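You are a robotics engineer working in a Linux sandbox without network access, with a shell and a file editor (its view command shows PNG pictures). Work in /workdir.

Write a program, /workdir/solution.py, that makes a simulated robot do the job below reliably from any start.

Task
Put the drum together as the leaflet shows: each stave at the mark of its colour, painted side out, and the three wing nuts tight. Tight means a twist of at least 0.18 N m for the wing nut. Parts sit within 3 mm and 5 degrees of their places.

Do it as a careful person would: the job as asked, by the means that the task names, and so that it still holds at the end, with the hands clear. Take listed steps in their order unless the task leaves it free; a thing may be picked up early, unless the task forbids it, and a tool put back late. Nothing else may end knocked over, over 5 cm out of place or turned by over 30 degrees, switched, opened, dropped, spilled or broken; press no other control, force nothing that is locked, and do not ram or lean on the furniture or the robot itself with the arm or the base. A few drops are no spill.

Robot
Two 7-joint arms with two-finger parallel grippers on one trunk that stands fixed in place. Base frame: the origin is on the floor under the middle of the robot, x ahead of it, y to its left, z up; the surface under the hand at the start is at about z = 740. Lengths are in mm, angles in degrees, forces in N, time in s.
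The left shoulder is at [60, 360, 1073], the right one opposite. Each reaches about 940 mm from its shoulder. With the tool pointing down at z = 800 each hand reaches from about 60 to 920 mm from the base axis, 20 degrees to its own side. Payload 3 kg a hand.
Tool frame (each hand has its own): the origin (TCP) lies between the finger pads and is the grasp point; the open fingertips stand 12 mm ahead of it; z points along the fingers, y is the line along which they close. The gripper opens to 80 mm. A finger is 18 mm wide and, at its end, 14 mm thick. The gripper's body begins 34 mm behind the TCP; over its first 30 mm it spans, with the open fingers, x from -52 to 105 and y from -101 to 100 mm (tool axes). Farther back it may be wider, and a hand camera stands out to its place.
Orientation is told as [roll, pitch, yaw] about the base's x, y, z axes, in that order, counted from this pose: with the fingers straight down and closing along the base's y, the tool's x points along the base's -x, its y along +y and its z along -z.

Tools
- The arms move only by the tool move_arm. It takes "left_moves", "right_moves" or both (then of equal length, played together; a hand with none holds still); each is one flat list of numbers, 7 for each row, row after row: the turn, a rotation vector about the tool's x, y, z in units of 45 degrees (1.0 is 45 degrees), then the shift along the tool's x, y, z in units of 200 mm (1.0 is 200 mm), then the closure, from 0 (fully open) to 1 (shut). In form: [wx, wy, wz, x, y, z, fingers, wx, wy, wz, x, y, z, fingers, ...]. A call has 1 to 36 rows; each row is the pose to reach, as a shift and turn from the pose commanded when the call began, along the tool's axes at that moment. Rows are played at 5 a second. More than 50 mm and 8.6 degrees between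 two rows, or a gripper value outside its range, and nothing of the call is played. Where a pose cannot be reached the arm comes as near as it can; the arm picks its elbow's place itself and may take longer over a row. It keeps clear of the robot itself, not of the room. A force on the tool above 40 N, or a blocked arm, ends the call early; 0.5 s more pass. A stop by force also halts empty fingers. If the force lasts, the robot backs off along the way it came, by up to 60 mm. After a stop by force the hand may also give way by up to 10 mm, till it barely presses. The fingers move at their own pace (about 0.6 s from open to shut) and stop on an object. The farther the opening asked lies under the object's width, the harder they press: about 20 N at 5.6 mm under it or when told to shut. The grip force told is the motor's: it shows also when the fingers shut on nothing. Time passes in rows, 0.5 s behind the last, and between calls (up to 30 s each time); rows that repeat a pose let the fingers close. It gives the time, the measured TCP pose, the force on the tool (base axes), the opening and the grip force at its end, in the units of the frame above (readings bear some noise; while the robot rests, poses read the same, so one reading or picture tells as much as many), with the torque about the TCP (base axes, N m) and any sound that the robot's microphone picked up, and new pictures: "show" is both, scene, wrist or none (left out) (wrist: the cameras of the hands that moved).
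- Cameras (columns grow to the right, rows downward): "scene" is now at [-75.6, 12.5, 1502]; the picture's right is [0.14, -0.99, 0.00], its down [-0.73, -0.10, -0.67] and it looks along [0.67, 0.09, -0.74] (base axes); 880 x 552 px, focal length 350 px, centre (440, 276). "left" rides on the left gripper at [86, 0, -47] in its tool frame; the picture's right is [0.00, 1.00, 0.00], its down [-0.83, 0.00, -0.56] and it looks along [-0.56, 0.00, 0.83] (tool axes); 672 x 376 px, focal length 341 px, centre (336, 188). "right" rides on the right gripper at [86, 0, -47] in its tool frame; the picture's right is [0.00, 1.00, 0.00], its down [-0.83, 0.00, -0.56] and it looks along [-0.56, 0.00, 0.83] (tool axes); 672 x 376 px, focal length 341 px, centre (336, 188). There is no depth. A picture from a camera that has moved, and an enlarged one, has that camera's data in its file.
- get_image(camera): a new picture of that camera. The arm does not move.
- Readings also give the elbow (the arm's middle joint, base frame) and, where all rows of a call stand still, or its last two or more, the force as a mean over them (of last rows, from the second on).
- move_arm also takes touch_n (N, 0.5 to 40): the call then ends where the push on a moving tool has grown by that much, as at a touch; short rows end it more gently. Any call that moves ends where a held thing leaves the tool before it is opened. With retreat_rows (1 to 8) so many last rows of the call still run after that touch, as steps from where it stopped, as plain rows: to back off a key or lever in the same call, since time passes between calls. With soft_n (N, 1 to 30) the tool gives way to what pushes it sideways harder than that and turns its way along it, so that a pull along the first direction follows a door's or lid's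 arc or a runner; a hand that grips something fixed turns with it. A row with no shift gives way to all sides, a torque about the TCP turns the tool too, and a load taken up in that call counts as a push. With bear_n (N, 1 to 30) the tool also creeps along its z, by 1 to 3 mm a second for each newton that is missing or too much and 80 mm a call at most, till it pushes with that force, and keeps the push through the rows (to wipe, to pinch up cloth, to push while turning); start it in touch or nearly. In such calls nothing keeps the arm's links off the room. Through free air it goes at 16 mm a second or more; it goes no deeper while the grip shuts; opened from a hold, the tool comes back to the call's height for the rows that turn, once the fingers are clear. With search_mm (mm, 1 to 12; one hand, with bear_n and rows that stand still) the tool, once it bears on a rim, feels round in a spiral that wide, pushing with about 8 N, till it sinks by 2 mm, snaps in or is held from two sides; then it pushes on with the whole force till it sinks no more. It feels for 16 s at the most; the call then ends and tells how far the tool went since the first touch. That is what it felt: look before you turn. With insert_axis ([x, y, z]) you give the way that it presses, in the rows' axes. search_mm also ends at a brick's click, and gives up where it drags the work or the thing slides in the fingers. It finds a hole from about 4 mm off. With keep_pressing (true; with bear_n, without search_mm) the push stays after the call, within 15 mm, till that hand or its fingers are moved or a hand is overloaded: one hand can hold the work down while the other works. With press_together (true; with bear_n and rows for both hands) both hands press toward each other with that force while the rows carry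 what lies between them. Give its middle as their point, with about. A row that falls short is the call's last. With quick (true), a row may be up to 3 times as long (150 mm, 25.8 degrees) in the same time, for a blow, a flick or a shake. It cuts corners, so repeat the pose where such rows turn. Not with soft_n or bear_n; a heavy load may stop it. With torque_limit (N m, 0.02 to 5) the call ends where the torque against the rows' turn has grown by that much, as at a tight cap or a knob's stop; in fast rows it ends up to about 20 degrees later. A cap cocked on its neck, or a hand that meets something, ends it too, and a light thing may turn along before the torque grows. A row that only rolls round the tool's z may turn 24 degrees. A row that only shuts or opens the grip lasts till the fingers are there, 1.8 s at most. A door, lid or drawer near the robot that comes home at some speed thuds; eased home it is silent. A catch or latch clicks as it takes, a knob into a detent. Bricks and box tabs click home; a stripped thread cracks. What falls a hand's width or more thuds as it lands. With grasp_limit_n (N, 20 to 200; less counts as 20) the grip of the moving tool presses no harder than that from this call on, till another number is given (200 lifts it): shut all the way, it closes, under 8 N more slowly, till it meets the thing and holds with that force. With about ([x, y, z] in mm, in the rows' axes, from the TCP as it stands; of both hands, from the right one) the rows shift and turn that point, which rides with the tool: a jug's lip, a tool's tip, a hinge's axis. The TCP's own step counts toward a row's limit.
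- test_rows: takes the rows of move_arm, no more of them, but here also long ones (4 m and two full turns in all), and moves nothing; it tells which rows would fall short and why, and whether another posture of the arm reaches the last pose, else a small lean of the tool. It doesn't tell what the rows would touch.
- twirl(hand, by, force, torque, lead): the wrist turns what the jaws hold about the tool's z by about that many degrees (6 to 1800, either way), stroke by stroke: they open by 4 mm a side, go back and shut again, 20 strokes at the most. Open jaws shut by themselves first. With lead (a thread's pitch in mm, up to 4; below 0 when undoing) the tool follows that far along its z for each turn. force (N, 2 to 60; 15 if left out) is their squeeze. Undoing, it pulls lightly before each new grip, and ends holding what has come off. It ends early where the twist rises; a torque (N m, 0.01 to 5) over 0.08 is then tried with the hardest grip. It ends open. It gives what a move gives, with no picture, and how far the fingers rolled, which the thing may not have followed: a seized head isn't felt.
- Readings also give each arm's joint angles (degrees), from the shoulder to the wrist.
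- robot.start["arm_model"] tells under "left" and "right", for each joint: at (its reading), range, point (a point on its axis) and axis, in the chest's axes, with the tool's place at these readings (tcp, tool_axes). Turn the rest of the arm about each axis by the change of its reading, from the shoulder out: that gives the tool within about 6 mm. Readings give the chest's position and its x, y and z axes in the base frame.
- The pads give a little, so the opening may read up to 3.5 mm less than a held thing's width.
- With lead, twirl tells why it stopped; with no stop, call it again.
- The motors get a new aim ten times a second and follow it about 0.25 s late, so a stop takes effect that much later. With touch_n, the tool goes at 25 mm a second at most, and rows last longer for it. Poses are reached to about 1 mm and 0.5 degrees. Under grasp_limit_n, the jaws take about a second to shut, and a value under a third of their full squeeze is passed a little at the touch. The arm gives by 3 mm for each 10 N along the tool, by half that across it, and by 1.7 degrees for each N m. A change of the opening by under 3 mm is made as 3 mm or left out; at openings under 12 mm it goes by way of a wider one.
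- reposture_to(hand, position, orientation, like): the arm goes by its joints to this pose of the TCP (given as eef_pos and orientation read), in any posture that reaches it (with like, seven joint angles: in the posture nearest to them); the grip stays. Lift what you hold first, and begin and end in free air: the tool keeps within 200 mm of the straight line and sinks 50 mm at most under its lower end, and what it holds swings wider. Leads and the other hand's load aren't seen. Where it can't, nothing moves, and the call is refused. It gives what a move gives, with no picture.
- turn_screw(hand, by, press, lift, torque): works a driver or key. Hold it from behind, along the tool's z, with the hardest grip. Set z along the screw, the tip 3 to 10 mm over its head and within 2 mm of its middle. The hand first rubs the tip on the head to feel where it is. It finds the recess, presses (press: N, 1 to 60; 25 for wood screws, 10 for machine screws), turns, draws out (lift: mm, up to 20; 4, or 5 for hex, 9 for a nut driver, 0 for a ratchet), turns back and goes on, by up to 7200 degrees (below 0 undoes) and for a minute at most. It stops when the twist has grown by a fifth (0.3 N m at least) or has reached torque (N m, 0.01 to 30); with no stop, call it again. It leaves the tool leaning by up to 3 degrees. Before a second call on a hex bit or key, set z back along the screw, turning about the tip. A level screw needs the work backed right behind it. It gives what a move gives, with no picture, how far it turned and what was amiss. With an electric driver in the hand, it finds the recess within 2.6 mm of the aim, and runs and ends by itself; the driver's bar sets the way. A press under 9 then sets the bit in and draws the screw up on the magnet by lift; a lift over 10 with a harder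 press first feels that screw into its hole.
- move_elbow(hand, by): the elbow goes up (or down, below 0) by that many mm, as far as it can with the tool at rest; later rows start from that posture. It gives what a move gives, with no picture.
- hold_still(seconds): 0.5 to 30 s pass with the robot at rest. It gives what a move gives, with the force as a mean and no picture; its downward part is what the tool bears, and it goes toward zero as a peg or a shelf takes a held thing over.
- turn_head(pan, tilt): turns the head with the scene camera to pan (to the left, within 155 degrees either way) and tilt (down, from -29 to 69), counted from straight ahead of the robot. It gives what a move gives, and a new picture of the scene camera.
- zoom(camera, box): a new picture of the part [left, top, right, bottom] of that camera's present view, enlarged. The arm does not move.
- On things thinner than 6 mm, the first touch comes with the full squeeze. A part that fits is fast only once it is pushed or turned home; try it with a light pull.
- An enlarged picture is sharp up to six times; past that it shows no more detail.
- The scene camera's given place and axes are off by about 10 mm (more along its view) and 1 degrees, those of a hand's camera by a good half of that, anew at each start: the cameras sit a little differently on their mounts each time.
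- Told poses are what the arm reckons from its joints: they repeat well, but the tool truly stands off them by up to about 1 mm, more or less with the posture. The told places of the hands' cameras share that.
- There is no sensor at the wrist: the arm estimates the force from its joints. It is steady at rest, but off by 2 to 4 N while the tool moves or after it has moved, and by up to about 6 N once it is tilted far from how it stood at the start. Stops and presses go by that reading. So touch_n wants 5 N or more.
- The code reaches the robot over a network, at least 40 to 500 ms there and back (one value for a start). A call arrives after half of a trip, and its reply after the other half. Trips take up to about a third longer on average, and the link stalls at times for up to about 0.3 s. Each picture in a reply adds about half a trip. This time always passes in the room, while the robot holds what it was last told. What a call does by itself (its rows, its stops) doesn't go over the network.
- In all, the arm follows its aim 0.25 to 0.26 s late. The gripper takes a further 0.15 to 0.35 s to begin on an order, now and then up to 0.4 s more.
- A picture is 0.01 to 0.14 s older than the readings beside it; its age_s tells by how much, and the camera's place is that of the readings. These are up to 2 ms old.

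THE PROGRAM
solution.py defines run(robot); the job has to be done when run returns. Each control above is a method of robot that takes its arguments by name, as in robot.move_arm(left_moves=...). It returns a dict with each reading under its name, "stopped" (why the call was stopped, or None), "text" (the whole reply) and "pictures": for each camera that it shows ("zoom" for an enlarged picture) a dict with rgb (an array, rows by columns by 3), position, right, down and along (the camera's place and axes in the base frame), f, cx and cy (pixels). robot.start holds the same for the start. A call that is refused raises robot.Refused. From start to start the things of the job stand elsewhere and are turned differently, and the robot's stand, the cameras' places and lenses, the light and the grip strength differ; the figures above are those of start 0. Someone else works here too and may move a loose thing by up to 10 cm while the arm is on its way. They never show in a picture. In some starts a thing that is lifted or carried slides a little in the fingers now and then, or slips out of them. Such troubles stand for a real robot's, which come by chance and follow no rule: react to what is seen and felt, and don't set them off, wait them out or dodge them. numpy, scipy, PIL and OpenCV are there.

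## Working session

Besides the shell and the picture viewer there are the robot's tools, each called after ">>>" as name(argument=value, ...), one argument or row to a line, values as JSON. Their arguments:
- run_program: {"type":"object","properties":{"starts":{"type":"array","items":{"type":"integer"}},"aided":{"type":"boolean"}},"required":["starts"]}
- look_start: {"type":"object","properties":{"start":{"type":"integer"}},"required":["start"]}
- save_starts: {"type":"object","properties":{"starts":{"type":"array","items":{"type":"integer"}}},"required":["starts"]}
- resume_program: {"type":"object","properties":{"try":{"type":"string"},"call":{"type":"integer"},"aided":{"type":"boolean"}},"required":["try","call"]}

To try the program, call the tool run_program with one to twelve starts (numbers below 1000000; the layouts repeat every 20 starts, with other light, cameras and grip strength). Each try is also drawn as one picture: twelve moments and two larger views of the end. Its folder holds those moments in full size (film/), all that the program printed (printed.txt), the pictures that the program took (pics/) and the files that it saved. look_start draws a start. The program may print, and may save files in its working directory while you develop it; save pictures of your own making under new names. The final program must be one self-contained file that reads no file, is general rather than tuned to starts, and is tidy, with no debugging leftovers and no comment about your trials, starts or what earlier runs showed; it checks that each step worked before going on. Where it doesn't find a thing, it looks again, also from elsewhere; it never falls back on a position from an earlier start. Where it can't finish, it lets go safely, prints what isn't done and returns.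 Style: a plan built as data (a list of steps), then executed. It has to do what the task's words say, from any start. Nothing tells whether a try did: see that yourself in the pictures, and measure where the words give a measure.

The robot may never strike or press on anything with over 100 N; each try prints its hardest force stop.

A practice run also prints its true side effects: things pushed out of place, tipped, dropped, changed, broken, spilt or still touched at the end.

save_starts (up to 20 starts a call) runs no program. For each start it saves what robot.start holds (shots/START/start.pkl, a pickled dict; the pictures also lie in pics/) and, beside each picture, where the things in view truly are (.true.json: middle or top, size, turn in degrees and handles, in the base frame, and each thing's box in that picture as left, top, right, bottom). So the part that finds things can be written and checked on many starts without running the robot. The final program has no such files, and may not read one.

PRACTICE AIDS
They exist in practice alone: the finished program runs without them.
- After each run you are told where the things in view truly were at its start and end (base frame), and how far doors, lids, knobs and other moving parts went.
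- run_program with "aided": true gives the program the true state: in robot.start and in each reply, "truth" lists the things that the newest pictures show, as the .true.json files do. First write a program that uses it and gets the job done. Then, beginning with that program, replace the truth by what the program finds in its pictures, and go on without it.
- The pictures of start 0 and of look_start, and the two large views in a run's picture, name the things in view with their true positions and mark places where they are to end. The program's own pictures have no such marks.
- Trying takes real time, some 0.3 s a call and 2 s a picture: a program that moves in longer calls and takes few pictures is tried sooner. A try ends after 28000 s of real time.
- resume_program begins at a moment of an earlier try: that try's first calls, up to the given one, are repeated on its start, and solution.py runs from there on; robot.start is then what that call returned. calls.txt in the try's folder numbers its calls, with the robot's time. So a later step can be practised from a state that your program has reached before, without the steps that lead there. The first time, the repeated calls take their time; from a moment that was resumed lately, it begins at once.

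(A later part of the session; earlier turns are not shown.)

View /workdir/v/a.png

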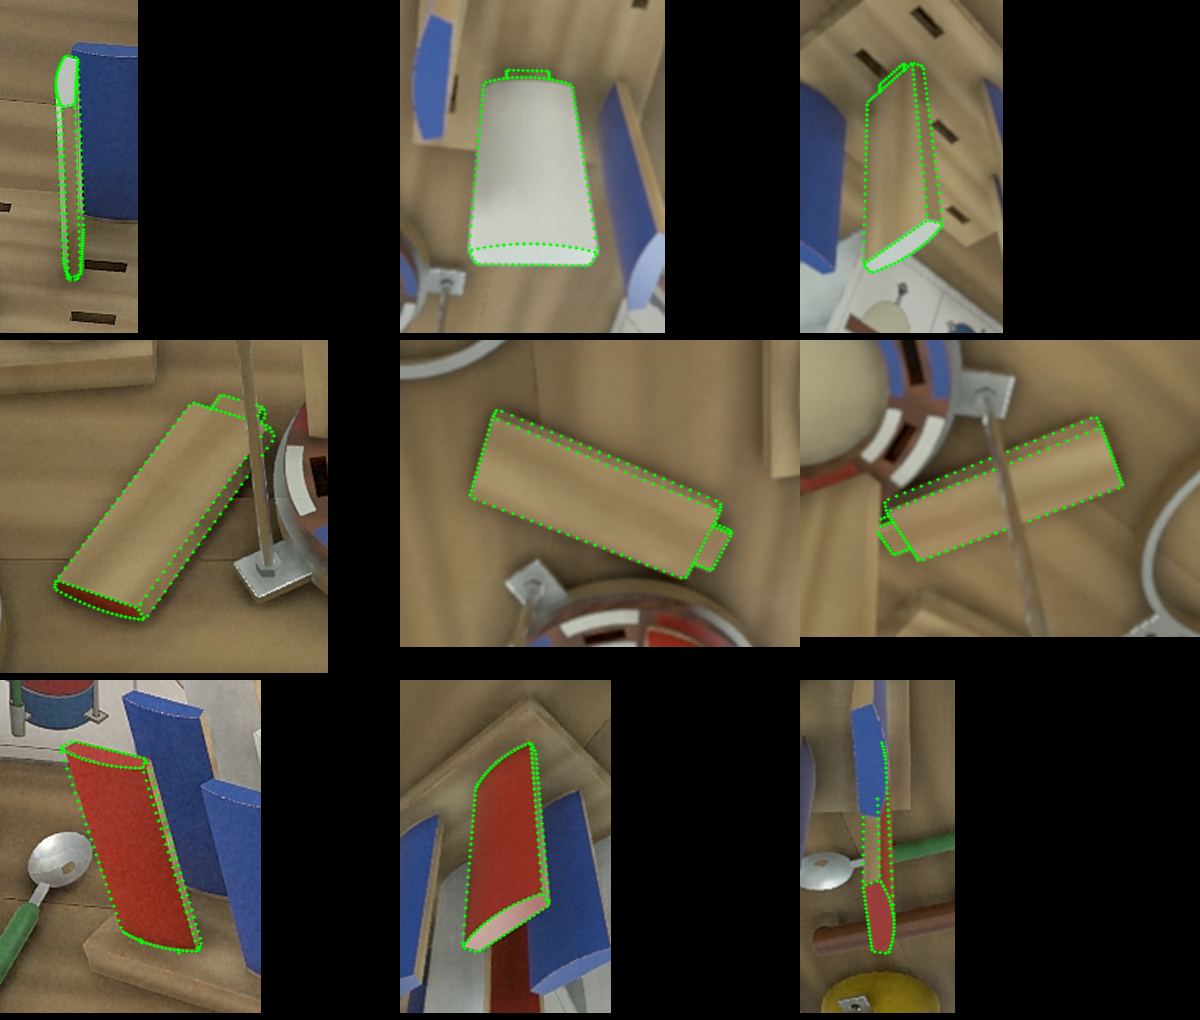

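```bash
cd /workdir && wc -l src/*.py && cat build.py && cat hooks.py && cat src/a_geom.py src/b_shapes.py
```

```text
  115 src/a_geom.py
  148 src/b_shapes.py
  345 src/c_vision.py
  278 src/d_arm.py
  156 src/e_find.py
  230 src/f_bench.py
  306 src/g_moves.py
  312 src/h_work.py
 1890 total
"""build.py [final] | [stop=N] [state=file] [patch=file]"""
import sys,glob,base64
A=dict(a.split('=',1) if '=' in a else (a,1) for a in sys.argv[1:])
s=''.join(open(f).read() for f in sorted(glob.glob('/workdir/src/*.py')))
if 'final' not in A:
    st=base64.b64encode(open(A['state'],'rb').read()).decode() if 'state' in A else ''
    s+=f"\nFIRST={int(A['state'][-8:-4]) if 'state' in A else 0}\nSTOP={A.get('stop',99)}\nSTATE={st!r}\nPATCH={open(A['patch']).read() if 'patch' in A else ''!r}\n"+open('/workdir/hooks.py').read()
open('/workdir/solution.py','w').write(s); compile(s,'solution.py','exec'); print(len(s.split('\n')),'lines')


# ======== development hooks
import pickle as _pk, zlib as _z, time as _t, traceback as _tb, base64 as _b64, io as _io
np.set_printoptions(precision=2,suppress=True,linewidth=200)
_LOG=open('log.txt','w') if not globals().get('OFFLINE') else __import__('sys').stdout
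np.set_printoptions(legacy='1.25')
def say(*a): print(*a,file=_LOG,flush=True)
def _six(T): return np.r_[at(T),turn_of(T)]
def _strip(o):
    if isinstance(o,dict): return {k:(('crc',_z.crc32(np.ascontiguousarray(v).tobytes())) if k=='rgb' else _strip(v)) for k,v in o.items()}
    return o
class _Rec:
    def __init__(s,robot): s.robot=robot; s.start=robot.start; s.Refused=robot.Refused; s.n=FIRST; s.f=open('calls.pkl','wb'); _pk.dump(dict(_strip(robot.start),first=FIRST),s.f)
    def __getattr__(s,name):
        def call(**k):
            s.n+=1
            try: r=getattr(s.robot,name)(**k)
            except s.robot.Refused as e:
                _pk.dump((name,k,str(e)),s.f); s.f.flush(); say('#',s.n,name,'REFUSED',e); raise
            _pk.dump((name,k,_strip(r)),s.f); s.f.flush()
            if name=='move_arm':
                h='left' if 'left_moves' in k else 'right'
                ex=[x for x in r['text'].split('\n') if not any(q in x for q in('clock','_eef_pos','_orientation','_contact_f','_moment','_gripper_','_joint an','_elbow','chest ','head pan','joints allow'))]
                say('  #',s.n,h[0],len(k[h+'_moves'])//7,{a:b for a,b in k.items() if 'moves' not in a} or '','t',r['clock'],r[h+'_eef_pos'],r[h+'_orientation'],'F',r[h+'_contact_force'],'M',r[h+'_moment'],'w',r[h+'_gripper_width'],r[h+'_gripper_force'],ex or '')
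            return r
        return call
_SHAPES={k:v for k,v in globals().items() if isinstance(v,Shape)}
_CLS={k:v for k,v in globals().items() if isinstance(v,type)}
class _P(_pk.Pickler):
    def persistent_id(s,o):
        if isinstance(o,Shape):
            for k,v in _SHAPES.items():
                if v is o: return 'S'+k
        if isinstance(o,type) and _CLS.get(o.__name__) is o and o.__name__ not in('cKDTree','Rotation'): return 'C'+o.__name__
        if hasattr(o,'Refused') and not isinstance(o,type): return 'R'
def _dump(w):
    w.bench.crowd=(None,None,None); w.rig.wide=dict(w.rig.wide); rgb=w.rig.wide['rgb']; w.rig.wide['rgb']=np.shape(rgb)
    rd=w.rig.reading; w.rig.reading={k:v for k,v in rd.items() if k not in('pictures','truth')}
    f=_io.BytesIO(); _P(f).dump(w); w.rig.wide['rgb']=rgb; return _z.compress(f.getvalue())
def _undump(data,robot):
    class U(_pk.Unpickler):
        def persistent_load(s,k): return robot if k=='R' else (_SHAPES if k[0]=='S' else _CLS)[k[1:]]
    w=U(_io.BytesIO(_z.decompress(data))).load(); w.rig.wide['rgb']=np.zeros(w.rig.wide['rgb'],np.uint8); return w
def _wrap(cls,name,after=None,before=None):
    f=getattr(cls,name)
    def g(s,*a,**k):
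        pre=before(s,*a,**k) if before else None; t=_t.process_time()
        r=f(s,*a,**k)
        if after: say(' ',name,*after(s,r,pre,*a,**k),'(%.1fs)'%(_t.process_time()-t))
        return r
    setattr(cls,name,g)
def _before_do(s,step):
    i=s.plan.index(step); n=getattr(s.rig.robot,'n',0); say('== step',i,step.name,'call',n,'t',s.rig.reading['clock'])
    if not globals().get('OFFLINE'): open('state_%02d_%04d.bin'%(i,n),'wb').write(_dump(s))
    if i>=STOP: raise SystemExit
_wrap(Worker,'do',before=_before_do)
def _before_survey(s):
    n=getattr(s.rig.robot,'n',0); say('== survey call',n,'t',s.rig.reading['clock'])
    if not globals().get('OFFLINE'): s.surveying=True; open('state_99_%04d.bin'%n,'wb').write(_dump(s)); s.surveying=False
_wrap(Worker,'survey',before=_before_survey)
_wrap(Router,'first_move',lambda s,r,p,*a:(r.part.name,_six(r.part.pose).round(),round(r.cost,2),r.hand,'grasp',_six(r.grasp.tool@spin(Y,180)).round(),'seat' if r.seats else ('stage',_six(r.goal).round().tolist()),'PASS' if r.second else ''))
_wrap(Bench,'calibrate',lambda s,r,p,h,v:(h,_six(s.rig.mounts[h].pose),'base',_six(s.base.pose),[round(support([x],s.base,[]),2) for x in v],[round(support([x],x.fingers[HANDS.index(h)],[]),2) for x in v]))
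_wrap(Bench,'take_stock',lambda s,r,p,*a:(_six(s.rig.mounts['scene'].pose),s.marks,[(b.name,at(b.pose).round().tolist()) for b in s.bodies if b.kind!='stave']))
_wrap(Bench,'find_missing',lambda s,r,p,*a:([(b.name,_six(b.pose).round().tolist() if b.known else None) for b in p],),lambda s,*a:[b for b in s.parts if not b.known])
_wrap(Bench,'track_base',lambda s,r,p,sc,cl=None:(_six(s.base.pose),'sup',[round(support([v],s.base,s.bodies),2) for v in(sc,cl) if v],'scene off',_six(inv(pose(middle_of(s.base)))@sc.pose@inv(sc.told@s.rig.mounts['scene'].pose)@pose(middle_of(s.base)))))
_wrap(Bench,'track_held',lambda s,r,p,v,part:(round(r,2),[round(support([x],part,s.bodies),2) for x in v],'moved',_six(part.pose@inv(p))),lambda s,v,part:part.pose)
_wrap(Bench,'spot',lambda s,r,p,v,part,*a:(part.name,round(r[0],2),'at',at(r[1]),'moved',at(r[1])-at(p),turn_of(r[1]@inv(p))),lambda s,v,part,*a:part.pose)
_wrap(Worker,'wind',lambda s,r,p,h,nut,*a:(h,a,r,_six(nut.pose)))
_T=Trouble.__init__
def _ti(s,*a): _T(s,*a); say('!! TROUBLE',*a)
Trouble.__init__=_ti
_run=run
def _replan(w):
    w.plan+=make_plan(w.bench.marks)[len(w.plan):]; w.router=Router(w.planner)
    for a,b in zip(w.plan,make_plan(w.bench.marks)): a.__dict__={**b.__dict__,**{k:v for k,v in a.__dict__.items() if k in('part','done')}}
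    for a in w.plan:
        if a.done and a.kind not in('nut','tighten'): a.part.pose[2,3]=w.bench.floor+a.seat[2,3]
def run(robot):
    rec=_Rec(robot)
    try:
        if STATE:
            w=_undump(_b64.b64decode(STATE),rec); w.rig.reading=robot.start; w.router=Router(w.planner); _replan(w); exec(PATCH,dict(globals(),w=w)); getattr(w,'surveying',False) and w.survey(); w.carry_out()
        else: _run(rec)
    except SystemExit: pass
    except Exception: say(_tb.format_exc()); print(_tb.format_exc()[-120:])
    say('cpu',_t.process_time())
"""Puts the drum together: staves, bearing ring, head, hoop, buffers and wing nuts.

Every part has a model of its edges, which is fitted to the pictures of the scene camera and of
the hands' cameras. Lengths are in mm and angles in degrees; a pose is a 4 x 4 matrix.
"""
import itertools

import cv2
import numpy as np
from scipy import ndimage
from scipy.optimize import least_squares
from scipy.spatial import cKDTree
from scipy.spatial.transform import Rotation

# ---------------------------------------------------------------- geometry

X, Y, Z = np.eye(3)
FINGERS_DOWN = np.diag([-1.0, 1.0, -1.0])
HANDS = ("left", "right")


class Trouble(Exception):
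    """A step did not go as it should."""


def other(hand):
    return HANDS[hand == "left"]


def unit(v):
    v = np.asarray(v, float)
    return v / np.maximum(np.linalg.norm(v, axis=-1, keepdims=True), 1e-12)


def norm(v):
    return float(np.linalg.norm(v))


def turn(vector):
    return Rotation.from_rotvec(vector, degrees=True).as_matrix()


def turn_of(matrix):
    return Rotation.from_matrix(matrix[:3, :3]).as_rotvec(degrees=True)


def pose(place=(0, 0, 0), axes=np.eye(3)):
    place, axes = np.asarray(place, float), np.asarray(axes, float)
    out = np.zeros(np.broadcast_shapes(place.shape[:-1], axes.shape[:-2]) + (4, 4))
    out[..., :3, :3], out[..., :3, 3], out[..., 3, 3] = axes, place, 1
    return out


def shift(x=0.0, y=0.0, z=0.0):
    return pose([x, y, z])


def spin(axis, angle):
    return pose(axes=turn(np.multiply.outer(angle, axis)))


def inv(frame):
    return np.linalg.inv(frame)


def apply(frame, points):
    return np.asarray(points, float) @ frame[:3, :3].T + frame[:3, 3]


def at(frame):
    return frame[..., :3, 3]


def heading(v):
    return float(np.degrees(np.arctan2(v[1], v[0])))


def angle(a, b):
    return float(np.degrees(np.arccos(np.clip(unit(a) @ unit(b), -1, 1))))


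def wrap(degrees, period=360):
    return (degrees + period / 2) % period - period / 2


def polar(r, degrees, z=0.0):
    a = np.radians(degrees)
    return np.stack(np.broadcast_arrays(r * np.cos(a), r * np.sin(a), float(z)), -1)


def swing(a, b):
    """The shortest turn that takes direction a to direction b, as a rotation vector."""
    return unit(np.cross(a, b)) * angle(a, b)


def level(frame):
    """The frame with its z set upright."""
    return pose(at(frame), turn(swing(frame[:3, 2], Z)) @ frame[:3, :3])


def span(reach, step):
    n = int(round(reach / step))
    return np.arange(-n, n + 1) * float(step)


def grid(*axes):
    return np.stack(np.meshgrid(*[np.atleast_1d(a) for a in axes], indexing="ij"), -1).reshape(-1, len(axes))


def varied(frame, pivot, offsets):
    """The frame, shifted and turned by each row of offsets in the axes of pivot."""
    offsets = np.asarray(offsets, float)
    return pivot @ pose(offsets[..., :3], turn(offsets[..., 3:])) @ inv(pivot) @ frame


# ---------------------------------------------------------------- shapes


class Shape:
    """Edges to look for, convex solids that hide what is behind them, and points on the surface.

    An edge sample holds its point, its direction and the normals of the two faces that meet there.
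    A smooth one shows only as an outline.
    """

    def __init__(self, edges=(), smooth=(), solids=(), cloud=()):
        self.edges = np.reshape(edges, (-1, 4, 3))
        self.smooth = np.array(smooth, bool)
        self.solids = list(solids)
        self.cloud = np.reshape(cloud, (-1, 3))

    def __add__(self, other):
        return Shape(np.concatenate([self.edges, other.edges]), np.concatenate([self.smooth, other.smooth]),
                     self.solids + other.solids, np.concatenate([self.cloud, other.cloud]))

    def moved(self, frame):
        edges = self.edges @ frame[:3, :3].T
        edges[:, 0] += at(frame)
        return Shape(edges, self.smooth, [s @ inv(frame) for s in self.solids], apply(frame, self.cloud))

    def around(self, count):
        return sum((self.moved(spin(Z, 360 * k / count)) for k in range(count)), Shape())

    def where(self, test):
        keep = test(*self.edges[:, 0].T)
        return Shape(self.edges[keep], self.smooth[keep], self.solids, self.cloud)

    def unseen(self):
        return Shape(solids=self.solids, cloud=self.cloud)


def line(a, b, first, second, step, smooth=False):
    a, b = np.asarray(a, float), np.asarray(b, float)
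    n = max(1, int(round(norm(b - a) / step)))
    points = a + (b - a) * (np.arange(n)[:, None] + 0.5) / n
    return Shape(np.stack(np.broadcast_arrays(points, unit(b - a), first, second), 1), [smooth] * n)


def prism(corners, low, high, step=4.0, hollow=False):
    """An upright prism over a convex outline that runs anticlockwise, or a hole of that form."""
    a = np.column_stack([np.asarray(corners, float)[:, :2], np.zeros(len(corners))])
    b = np.roll(a, -1, 0)
    normals = unit(np.cross(b - a, Z)) * (-1 if hollow else 1)
    shape = Shape()
    for p, q, n, before in zip(a, b, normals, np.roll(normals, 1, 0)):
        shape += line(p + high * Z, q + high * Z, Z, n, step) + line(p + low * Z, q + low * Z, -Z, n, step)
        shape += line(p + low * Z, p + high * Z, before, n, max(step, (high - low) / 24), angle(before, n) < 20)
    if not hollow:
        sides = np.column_stack([normals, -(normals * a).sum(1)])
        shape.solids = [np.vstack([sides, [0, 0, 1, -high], [0, 0, -1, low]])]
        rim = np.concatenate([np.linspace(p, q, int(norm(q - p) / 8) + 1, endpoint=False) for p, q in zip(a, b)])
        rim = rim[np.unique(np.round(rim / 4), axis=0, return_index=True)[1]]
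        shape.cloud = np.concatenate([rim + z * Z for z in np.linspace(low, high, int((high - low) / 8) + 2)])
    return shape


def box(xs, ys, zs, step=4.0):
    (x0, x1), (y0, y1) = sorted(xs), sorted(ys)
    return prism([(x0, y0), (x1, y0), (x1, y1), (x0, y1)], *zs, step=step)


def cylinder(r, low, high, step=4.0, hollow=False):
    n = int(np.clip(2.4 * r, 24, 120))
    return prism(polar(r / np.cos(np.pi / n), np.arange(n) * 360 / n), low, high, step, hollow)


def tube(inner, outer, low, high, step=4.0):
    shape = cylinder(outer, low, high, step) + cylinder(inner, low, high, step, hollow=True)
    radii = np.array([1.01 * inner, outer, outer, 1.01 * inner])
    sectors = prism(polar(radii, [-7.5, -7.5, 7.5, 7.5]), low, high).unseen().around(24)
    shape.solids = sectors.solids
    shape.cloud = np.concatenate([shape.cloud, shape.cloud * [inner / outer, inner / outer, 1]])
    return shape


def drawn(points, step=3.0):
    """A line drawn on a level face."""
    return sum((line(a, b, Z, Z, step) for a, b in zip(points[:-1], points[1:])), Shape())


BASE_HEIGHT, SLOT_RADIUS, ROD_RADIUS, ROD_HEIGHT = 26.4, 63.35, 99.0, 200.0
STAVE_LENGTH, TENON, PITCH = 120.0, 12.0, 1.0
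THREAD = cylinder(3, -30, -0.9, 1.2).where(lambda x, y, z: z > -29.9)
RACK_HEIGHT, RACK_PLACES = 20.0, grid([-78, 0, 78], [-46, 0, 46])


def base_shape():
    """Origin on the table under the axis, x toward a rod."""
    top = BASE_HEIGHT
    slot = drawn([[59.9, -12, top], [66.8, -12, top], [66.8, 12, top], [59.9, 12, top], [59.9, -12, top]])
    arc = np.linspace(-16.2, 16.2, 9)
    for inner, outer in (51.5, 58.2), (71.1, 79.2):
        slot += drawn(np.concatenate([polar(inner, arc, top), polar(outer, arc[::-1], top), polar(inner, arc[:1], top)]))
    ear = box((86, 110.8), (-12, 12), (4, 7.8), 2.5).where(lambda x, y, z: (x > 88) & (z > 7.7))
    rod = cylinder(2.7, 12, 170).where(lambda x, y, z: abs(z - 92) < 77) + THREAD.moved(shift(z=ROD_HEIGHT))
    body = cylinder(85, 0, 16).where(lambda x, y, z: z > 15.9) + tube(50, 80, 0, top).unseen()
    return slot.moved(spin(Z, 20)).around(9) + (ear + rod.moved(shift(ROD_RADIUS))).around(3) + body


def stave_shape():
    """Origin in the middle of the top end, z up along it, y out of the painted side."""
    outline = np.vstack([[[-20.9, 58, 0], [20.9, 58, 0]], polar(69, np.linspace(70.2, 109.8, 11))]) - [0, 63.5, 0]
    tenon = box((-11.5, 11.5), (-3.2, 2.8), (-STAVE_LENGTH - TENON, -STAVE_LENGTH), 2.5)
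    return prism(outline, -STAVE_LENGTH, 0, 2.5) + tenon.where(lambda x, y, z: z < -STAVE_LENGTH - 1)


def nut_shape():
    """Origin under the barrel, z along the thread, the wings along y."""
    outline = [(8.4, 2.7), (12, 4), (20, 14), (20, 21), (17, 24), (12, 23), (6, 11)]
    wing = prism(outline, -1.75, 1.75, 1.5).moved(pose(axes=np.column_stack([Y, Z, X])))
    return cylinder(8.5, 0, 11, 1.5) + cylinder(3.3, 0, 11, hollow=True).where(lambda x, y, z: abs(z - 5.5) > 5) \
        + wing.where(lambda x, y, z: (y > 8.7) | (z > 11.2)).around(2)


def hoop_shape():
    """Origin under the middle, x toward an ear."""
    ear = box((84, 111), (-12.5, 12.5), (13, 16), 2.5).where(lambda x, y, z: (x > 86) & (z > 15.9))
    hole = cylinder(3.8, 13, 16, hollow=True).where(lambda x, y, z: z > 15.9).moved(shift(ROD_RADIUS))
    wall = tube(79.7, 85.1, 0, 16).where(
        lambda x, y, z: (abs(wrap(np.degrees(np.arctan2(y, x)), 120)) > 9) | (np.hypot(x, y) < 82))
    return wall + (ear + hole).around(3)


def fingers_shape(opening):
    """The fingers in the tool's frame, with the edges that the hand's camera sees of them."""
    y = opening / 2
    finger = line([8.8, y + 1, 9.7], [8.8, y + 13, 9.7], X, X, 1)
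    finger += line([8.8, y + 9.05, -6], [8.8, y + 9.05, 8.5], X, X, 0.7) + line([8.8, y + 14.05, -6], [8.8, y + 14.05, 7], X, X, 1)
    finger += box((-8.8, 8.8), (y + 0.5, y + 14), (-7.3, 9.7)).unseen()
    finger += box((-10.5, 10.5), (y + 2, y + 24), (-34, -7.3)).unseen()
    return finger + finger.moved(pose(axes=np.diag([1.0, -1.0, 1.0])))


BASE, STAVE, NUT, HOOP = base_shape(), stave_shape(), nut_shape(), hoop_shape()
RING = tube(56.6, 78, 0, 21)
HEAD = tube(70.4, 76.5, 8.7, 22) + cylinder(86.3, 0, 8.7)
BUFFER = cylinder(10, 0, 12, 1.5) + cylinder(3.5, 0, 12, hollow=True).where(lambda x, y, z: abs(z - 6) > 5.9)
RACK = box((-115, 115), (-62, 62), (0, RACK_HEIGHT), 6)
FULL_RACK = sum((STAVE.moved(shift(*p, RACK_HEIGHT + STAVE_LENGTH)) for p in RACK_PLACES), RACK.unseen())
LEAFLET = box((0, 2), (-210, 210), (0, 297), 12).where(lambda x, y, z: x < 0.1).moved(shift(z=2) @ spin(Y, 30))
LEAFLET.cloud = apply(spin(Y, 30), grid(0, span(210, 15), np.arange(0, 301, 15)))
```

```bash
cd /workdir && cat src/c_vision.py
```

```text
# ---------------------------------------------------------------- vision

ROUND = ("ring", "head", "buffer")


class Body:
    """A thing with a shape. Its pose is in the base frame, or in the tool's frame while a hand holds it."""

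    def __init__(self, kind, shape, frame, hand=None):
        self.kind, self.shape, self.pose, self.hand = kind, shape, frame, hand
        self.colour, self.placed, self.known = None, False, True

    @property
    def name(self):
        return f"{self.colour} {self.kind}" if self.colour else self.kind


class Mount:
    """How a camera truly sits, from where it is told to be and in its own axes."""

    def __init__(self, frame=np.eye(4)):
        self.pose = frame


class View:
    """A picture, with the poses of the tools, and the fingers and arms as they stood at its time."""

    def __init__(self, picture, mount, tools=None, fingers=(), arms=()):
        self.rgb = np.asarray(picture["rgb"])
        self.f, self.centre = float(picture["f"]), np.array([picture["cx"], picture["cy"]], float)
        u, _, v = np.linalg.svd(np.column_stack([picture[k] for k in ("right", "down", "along")]))
        self.told, self.mount, self.tools = pose(picture["position"], u @ v), mount, tools or {}
        self.fingers, self.arms = list(fingers), list(arms)
        self.size = np.array(self.rgb.shape[1::-1])
        self.image = cv2.GaussianBlur(np.sqrt(self.rgb.astype(np.float32) + 8) * 20, (0, 0), 0.6)
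        self.fields, self.explained = {}, None

    @property
    def pose(self):
        return self.told @ self.mount.pose

    def carrier(self, body):
        return self.tools[body.hand] if body.hand else np.eye(4)

    def pixels(self, local):
        return self.centre + self.f * local[..., :2] / np.maximum(local[..., 2:], 1)

    def project(self, points):
        return self.pixels(apply(inv(self.pose), points))

    def inside(self, pixels, margin=3):
        return ((pixels > margin) & (pixels < self.size - margin)).all(-1)

    def rays(self, pixels):
        flat = (np.asarray(pixels, float) - self.centre) / self.f
        return np.concatenate([flat, np.ones_like(flat[..., :1])], -1) @ self.pose[:3, :3].T

    def on_level(self, pixels, height):
        rays = self.rays(pixels)
        return at(self.pose) + rays * (height - self.pose[2, 3]) / np.minimum(rays[..., 2:], -1e-3)

    def scale(self, point):
        """Pixels to the mm at that point."""
        return self.f / max(apply(inv(self.pose), point)[2], 30)

    def read(self, image, pixels):
        spots = (np.clip(pixels, -9, 9000) - 0.5).astype(np.float32)
        return cv2.remap(image, spots[..., 0], spots[..., 1], cv2.INTER_LINEAR, borderMode=cv2.BORDER_REPLICATE)

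    def edge_map(self):
        """The picture's edges, with their direction as a doubled angle, so that clutter cancels."""
        slopes = [cv2.Sobel(cv2.GaussianBlur(self.image, (0, 0), 0.9), cv2.CV_16S, *order, scale=2) for order in ((1, 0), (0, 1))]
        xx, yy, xy = (np.einsum("ijk,ijk->ij", slopes[a], slopes[b], dtype=np.float32) / 768 for a, b in ((0, 0), (1, 1), (0, 1)))
        power = np.sqrt(xx + yy) + 1e-6
        floor = max(2.5 * float(np.median(power[::3, ::3])), 1.2)
        weight = (cv2.Canny(*slopes, 16 * floor, 24 * floor, L2gradient=True) > 0) * np.minimum(1, power / (2 * floor)) / power ** 2
        edges = np.dstack([(xx - yy) * weight, 2 * xy * weight])
        if self.explained is not None:
            edges[(edges * self.explained).sum(2) > 60 * np.hypot(edges[..., 0], edges[..., 1])] = 0
        return edges

    def field(self, blur):
        """Nearness to the edges."""
        blur = round(1.3 ** round(np.log(max(blur, 1)) / np.log(1.3)), 2)
        if blur not in self.fields:
            edges = self.fields[0] if self.fields else self.edge_map()
            field = cv2.GaussianBlur(edges, (0, 0), blur) * np.float32(2.5 * blur)
            field /= np.maximum(1, np.hypot(field[..., :1], field[..., 1:]))
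            self.fields = {**dict(list(self.fields.items())[-2:]), 0: edges, blur: field}
        return self.fields[blur]

    def agreement(self, points, blur):
        """How well each row of points, which lie along a straight line, runs along the picture's edges."""
        pixels = self.project(points)
        near = self.read(self.field(blur * self.scale(points[len(points) // 2, 0])), pixels)
        return ((near * doubled(pixels[:, -1:] - pixels[:, :1])).sum(2) * self.inside(pixels)).mean(1)

    def discount(self, bodies, others, width=1.2):
        """From now on, leaves out the picture's edges that lie within that width of these bodies' edges."""
        self.fields, self.explained = {}, np.zeros(self.rgb.shape[:2] + (2,), np.int8)
        for body in bodies:
            edges, frame = self.showing(body, others), self.carrier(body) @ body.pose
            ends = [self.project(apply(frame, edges[:, 0] + by * edges[:, 1])) for by in (-3, 3)]
            thickness = max(round(2 * width * self.scale(apply(frame, body.shape.cloud.mean(0)))), 2)
            for first, last, way in zip(*(np.int32(16 * end - 8).tolist() for end in ends), doubled(ends[1] - ends[0])):
                cv2.line(self.explained, first, last, (100 * way).tolist(), thickness, shift=4)

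    def hidden(self, points, bodies, own=None):
        """Which points lie behind the solids of these bodies or behind the robot."""
        eye, out = at(self.pose), np.zeros(len(points), bool)
        for body in list(bodies) + self.fingers + self.arms:
            if not body.shape.solids or not body.known or not len(points):
                continue
            back = inv(self.carrier(body) @ body.pose)
            planes = np.concatenate(body.shape.solids)
            first = np.cumsum([0] + [len(s) for s in body.shape.solids[:-1]])
            source = apply(back, eye)
            rays = apply(back, points) - source
            middle = body.shape.cloud.mean(0)
            size = np.linalg.norm(body.shape.cloud - middle, axis=1).max() + 3
            near = np.linalg.norm(np.cross(unit(rays), middle - source), axis=1) < size
            if near.any():
                room = -planes[:, 3] - planes[:, :3] @ source - (0.3 if body is own else 0)
                slope = rays[near] @ planes[:, :3].T
                reach = room / np.where(abs(slope) < 1e-9, 1e-9, slope)
                enter = np.maximum.reduceat(np.where(slope <= -1e-9, reach, 0), first, 1)
                leave = np.minimum.reduceat(np.where(slope > -1e-9, reach, 0.997), first, 1)
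                out[near] |= (np.maximum(enter, 0) < np.minimum(leave, 0.997)).any(1)
        return out

    def showing(self, body, others):
        """The body's edge samples that this view should show."""
        frame = self.carrier(body) @ body.pose
        edges = body.shape.edges
        keep = facing(edges, body.shape.smooth, apply(inv(frame), at(self.pose)))
        local = apply(inv(self.pose) @ frame, edges[:, 0])
        edges = edges[keep & self.inside(self.pixels(local)) & (local[:, 2] > 20)]
        blockers = [b for b in others if b is not body] + [body]
        return edges[~self.hidden(apply(frame, edges[:, 0]), blockers, body)]

    def colour(self, points, others=()):
        """The middling colour at those of the points that are in sight, or None."""
        pixels = self.project(points)
        pixels = pixels[self.inside(pixels) & ~self.hidden(points, others)]
        return np.median(self.read(self.rgb, pixels[None])[0], 0) if len(pixels) > 2 else None


def doubled(along):
    """The doubled angle of the normal to a way in the picture, as a unit vector."""
    u, v = np.moveaxis(unit(along), -1, 0)
    return np.stack([v * v - u * u, -2 * u * v], -1)


def facing(edges, smooth, eyes):
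    """Which edge samples can show from each eye, all in the shape's own frame."""
    first, second = (eyes @ edges[:, k].T > (edges[:, 0] * edges[:, k]).sum(1) for k in (2, 3))
    return np.where(smooth, first != second, first | second)


def tint(rgb):
    """Log ratios of red and of blue to green."""
    logs = np.log(np.asarray(rgb, np.float32) + 4)
    return logs[..., [0, 2]] - logs[..., 1:2]


PAINTS = {"red": (1.15, -0.2), "blue": (-0.35, 0.58), "white": (0.0, -0.06), "wood": (0.22, -0.42)}


def paint_map(rgb):
    """For each colour, the number of the paint that it is most like."""
    return np.linalg.norm(tint(rgb)[..., None, :] - np.array(list(PAINTS.values()), np.float32), axis=-1).argmin(-1)


def paint_of(rgb):
    return None if rgb is None else list(PAINTS)[paint_map(rgb)]


def scores(view, body, frames, blur, edges=None, most=160):
    """For each pose of the body, how well its edges lie on the picture's, from -1 to 1.

    Without edges, those are taken that face the camera in each pose.
    """
    world = view.carrier(body) @ frames
    free = edges is None
    if free:
        edges = body.shape.edges[~body.shape.smooth]
    edges = edges[np.random.default_rng(0).permutation(len(edges))[:most]].astype(np.float32)
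    out = np.zeros(len(frames))
    if len(edges) < 6:
        return out
    field = view.field(blur * view.scale(apply(world[len(world) // 2], edges[:, 0].mean(0))))
    for start in range(0, len(frames), 2000):
        local = (inv(view.pose) @ world[start:start + 2000]).astype(np.float32)
        points = local[:, :3, :3] @ edges[:, 0].T + local[:, :3, 3:]
        ways = local[:, :3, :3] @ edges[:, 1].T
        du, dv = (ways[:, k] * points[:, 2] - points[:, k] * ways[:, 2] for k in (0, 1))
        pixels = view.pixels(points.transpose(0, 2, 1))
        seen = facing(edges, False, at(inv(local))) if free else np.ones(du.shape, bool)
        use = seen & view.inside(pixels) & (points[:, 2] > 20)
        near = view.read(field, pixels)
        agree = (near[..., 0] * (dv * dv - du * du) - near[..., 1] * 2 * du * dv) / (du * du + dv * dv + 1e-6)
        out[start:start + 2000] = (agree * use).sum(1) / np.maximum(use.sum(1), 0.5 * seen.sum(1) + 1)
    return out


def peaks(frames, values, count, apart, points):
    """The best poses, leaving out those that carry the points to within apart of a better one."""
    spots = frames[:, :3, :3] @ np.transpose(points) + frames[:, :3, 3:]
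    values, out = values.copy(), []
    while len(out) < count and values.max() > 0:
        best = int(values.argmax())
        out.append(frames[best])
        values[np.linalg.norm(spots - spots[best], axis=1).max(1) < apart] = 0
    return out


def support(views, body, others):
    """How much of what should show of the body does show, up to 1; 0 where too little is in sight."""
    total = count = 0
    for view in views:
        edges = view.showing(body, others)
        total += len(edges) * scores(view, body, body.pose[None], 0.45, edges, 600)[0]
        count += len(edges)
    return total / max(count, 30)


def edge_candidates(view, body, edges, reach):
    """For each sample: its pixel, its normal, and the offsets and weights of the picture's edges along that."""
    frame = inv(view.pose) @ view.carrier(body) @ body.pose
    local = apply(frame, edges[:, 0])
    pixels = view.pixels(local)
    along = unit(view.pixels(local + 0.05 * edges[:, 1] @ frame[:3, :3].T) - pixels)
    across = along[:, ::-1] * [1, -1]
    reach = np.clip(reach * view.f / local[:, 2], 2, 30)
    steps = span(reach.max() + 3, 0.5)
    spots = pixels[:, None] + steps[:, None] * across[:, None]
    profile = sum(view.read(view.image, spots + k * along[:, None]) for k in (-2, -1, 0, 1, 2)) / 5
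    slope = np.linalg.norm(ndimage.gaussian_filter1d(profile, 1.4, axis=1, order=1, mode="nearest"), axis=2)
    before, here, after = slope[:, :-2], slope[:, 1:-1], slope[:, 2:]
    strength = here * ((here > before) & (here >= after) & (abs(steps[1:-1]) <= reach[:, None]))
    offset = steps[1:-1] + 0.25 * (before - after) / np.minimum(before - 2 * here + after, -1e-6)
    best = np.argsort(-strength, 1)[:, :4]
    strength, offset = np.take_along_axis(strength, best, 1), np.take_along_axis(offset, best, 1)
    if view.explained is not None:
        spots = np.clip(pixels[:, None] + np.clip(offset, -99, 99)[..., None] * across[:, None], 0, view.size - 1).astype(int)
        strength *= (view.explained[spots[..., 1], spots[..., 0]] * doubled(along)[:, None]).sum(2) < 60
    return pixels, across, offset, strength ** 2 / (strength ** 2 + 3.0 ** 2), reach


def fit(views, bodies, free, others=(), reaches=(3, 1.5, 0.8)):
    """Moves bodies and cameras till the bodies' edges lie on the pictures' edges.

    free maps each body or mount that may move to (pivot, spread): a frame in which it shifts and
    turns, and how far it is likely to along and about those axes. With no bodies, the fingers are fitted.
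    """
    things = list(free)
    first = [t.pose for t in things]
    spread = np.maximum(np.concatenate([free[t][1] for t in things]), 1e-4)
    state, others = np.zeros(len(spread)), list(dict.fromkeys(list(others) + list(bodies)))
    for reach in reaches:
        found = []
        for view in views:
            for body in bodies or view.fingers:
                edges = view.showing(body, others)
                if len(edges):
                    found.append((view, body, edges[:, 0], *edge_candidates(view, body, edges, reach)))
        for narrow in 0.5, 0.4, 0.3, 0.25:
            normal, pull = np.diag(spread ** -2.0), -state / spread ** 2
            for view, body, points, pixels, across, offset, weight, width in found:
                world = apply(view.carrier(body) @ body.pose, points)
                local = apply(inv(view.pose), world)
                miss = offset - ((view.pixels(local) - pixels) * across).sum(1)[:, None]
                sigma = np.maximum(narrow * width, 0.6)
                share = weight * np.exp(-0.5 * (miss / sigma[:, None]) ** 2)
                share /= share.sum(1, keepdims=True) + 0.15
                slope = np.column_stack([across, -(across * local[:, :2]).sum(1) / local[:, 2]]) * view.f / local[:, 2:]
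                slope = slope @ view.pose[:3, :3].T
                rows = np.zeros((len(points), len(state)))
                for thing, carrier, sign in (body, view.carrier(body), 1), (view.mount, view.told, -1):
                    if thing in free:
                        k = 6 * things.index(thing)
                        pivot = carrier @ free[thing][0]
                        lever = np.cross(world - apply(pivot, state[k:k + 3]), slope) * np.pi / 180
                        rows[:, k:k + 6] = sign * np.hstack([slope @ pivot[:3, :3], lever @ pivot[:3, :3]])
                trust = 1 / (1.5 + 0.1 * sigma ** 2)
                normal += rows.T @ (rows * (share.sum(1) * trust)[:, None])
                pull += rows.T @ ((share * miss).sum(1) * trust)
            state += np.linalg.solve(normal, pull)
            for k, thing in enumerate(things):
                thing.pose = varied(first[k], free[thing][0], state[6 * k:6 * k + 6])


def resting(shape, axes, floor):
    """The pose over the origin in which the shape, turned like this, touches the floor."""
    middle = axes @ shape.cloud.mean(0)
    return pose([-middle[0], -middle[1], floor - (shape.cloud @ axes[2]).min()], axes)


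def spread_out(rests, places, yaws):
    """Each of the poses in rests, turned about the upright by each yaw and moved to each place."""
    turned = (spin(Z, np.asarray(yaws, float))[:, None] @ np.reshape(rests, (1, -1, 4, 4))).reshape(-1, 4, 4)
    return (pose(np.column_stack([places[:, :2], np.zeros(len(places))]))[:, None] @ turned).reshape(-1, 4, 4)


def middle_of(body, frame=None):
    return apply(body.pose if frame is None else frame, body.shape.cloud.mean(0))


def landmarks(body):
    """Points that tell the body's poses apart, but for turns that leave it the same."""
    middle, size = body.shape.cloud.mean(0), np.ptp(body.shape.cloud, axis=0)
    ways = np.diag(size) / 2
    return middle + (ways[2:] * size[0] / size[2] if body.kind in ROUND else ways) * np.array([[[1]], [[-1]]])


def displacement(body, frame):
    """How far the body is from that pose, at the worst of its landmarks."""
    return float(np.linalg.norm(apply(body.pose, landmarks(body)) - apply(frame, landmarks(body)), axis=-1).max())


def sharpen(views, body, spread, others, reaches=(3, 1.5, 0.8)):
    """Fits one body about its middle and tells how well it then shows."""
    fit(views, [body], {body: (pose(middle_of(body)), spread)}, others, reaches)
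    return support(views, body, others)


def hunt(views, body, frames, step, turns, spread, others, count=4, nearby=False):
    """Tries the poses, which lie a step apart, refines the best and returns (support, pose), best first.

    With nearby, the poses are so near the body's present one that the same edges show.
    """
    corners = body.shape.cloud.mean(0) + np.diag(np.ptp(body.shape.cloud, axis=0)) / 2
    corners = corners if len(turns) > 1 else corners[2:]
    around = grid(span(step, step / 3), span(step, step / 3), 0, 0, 0, turns)
    edges = [view.showing(body, others) if nearby else None for view in views]
    found, before = [], body.pose
    coarse = sum(scores(v, body, frames, 0.55 * step, e) for v, e in zip(views, edges))
    for frame in peaks(frames, coarse, count, 2.5 * step, corners):
        near = varied(frame, pose(middle_of(body, frame)), around)
        body.pose = near[sum(scores(v, body, near, step / 4, e, 300) for v, e in zip(views, edges)).argmax()]
        found.append((sharpen(views, body, spread, others, (step / 2, step / 4, 0.8)), body.pose))
    body.pose = before
    return sorted(found, key=lambda f: -f[0])
```

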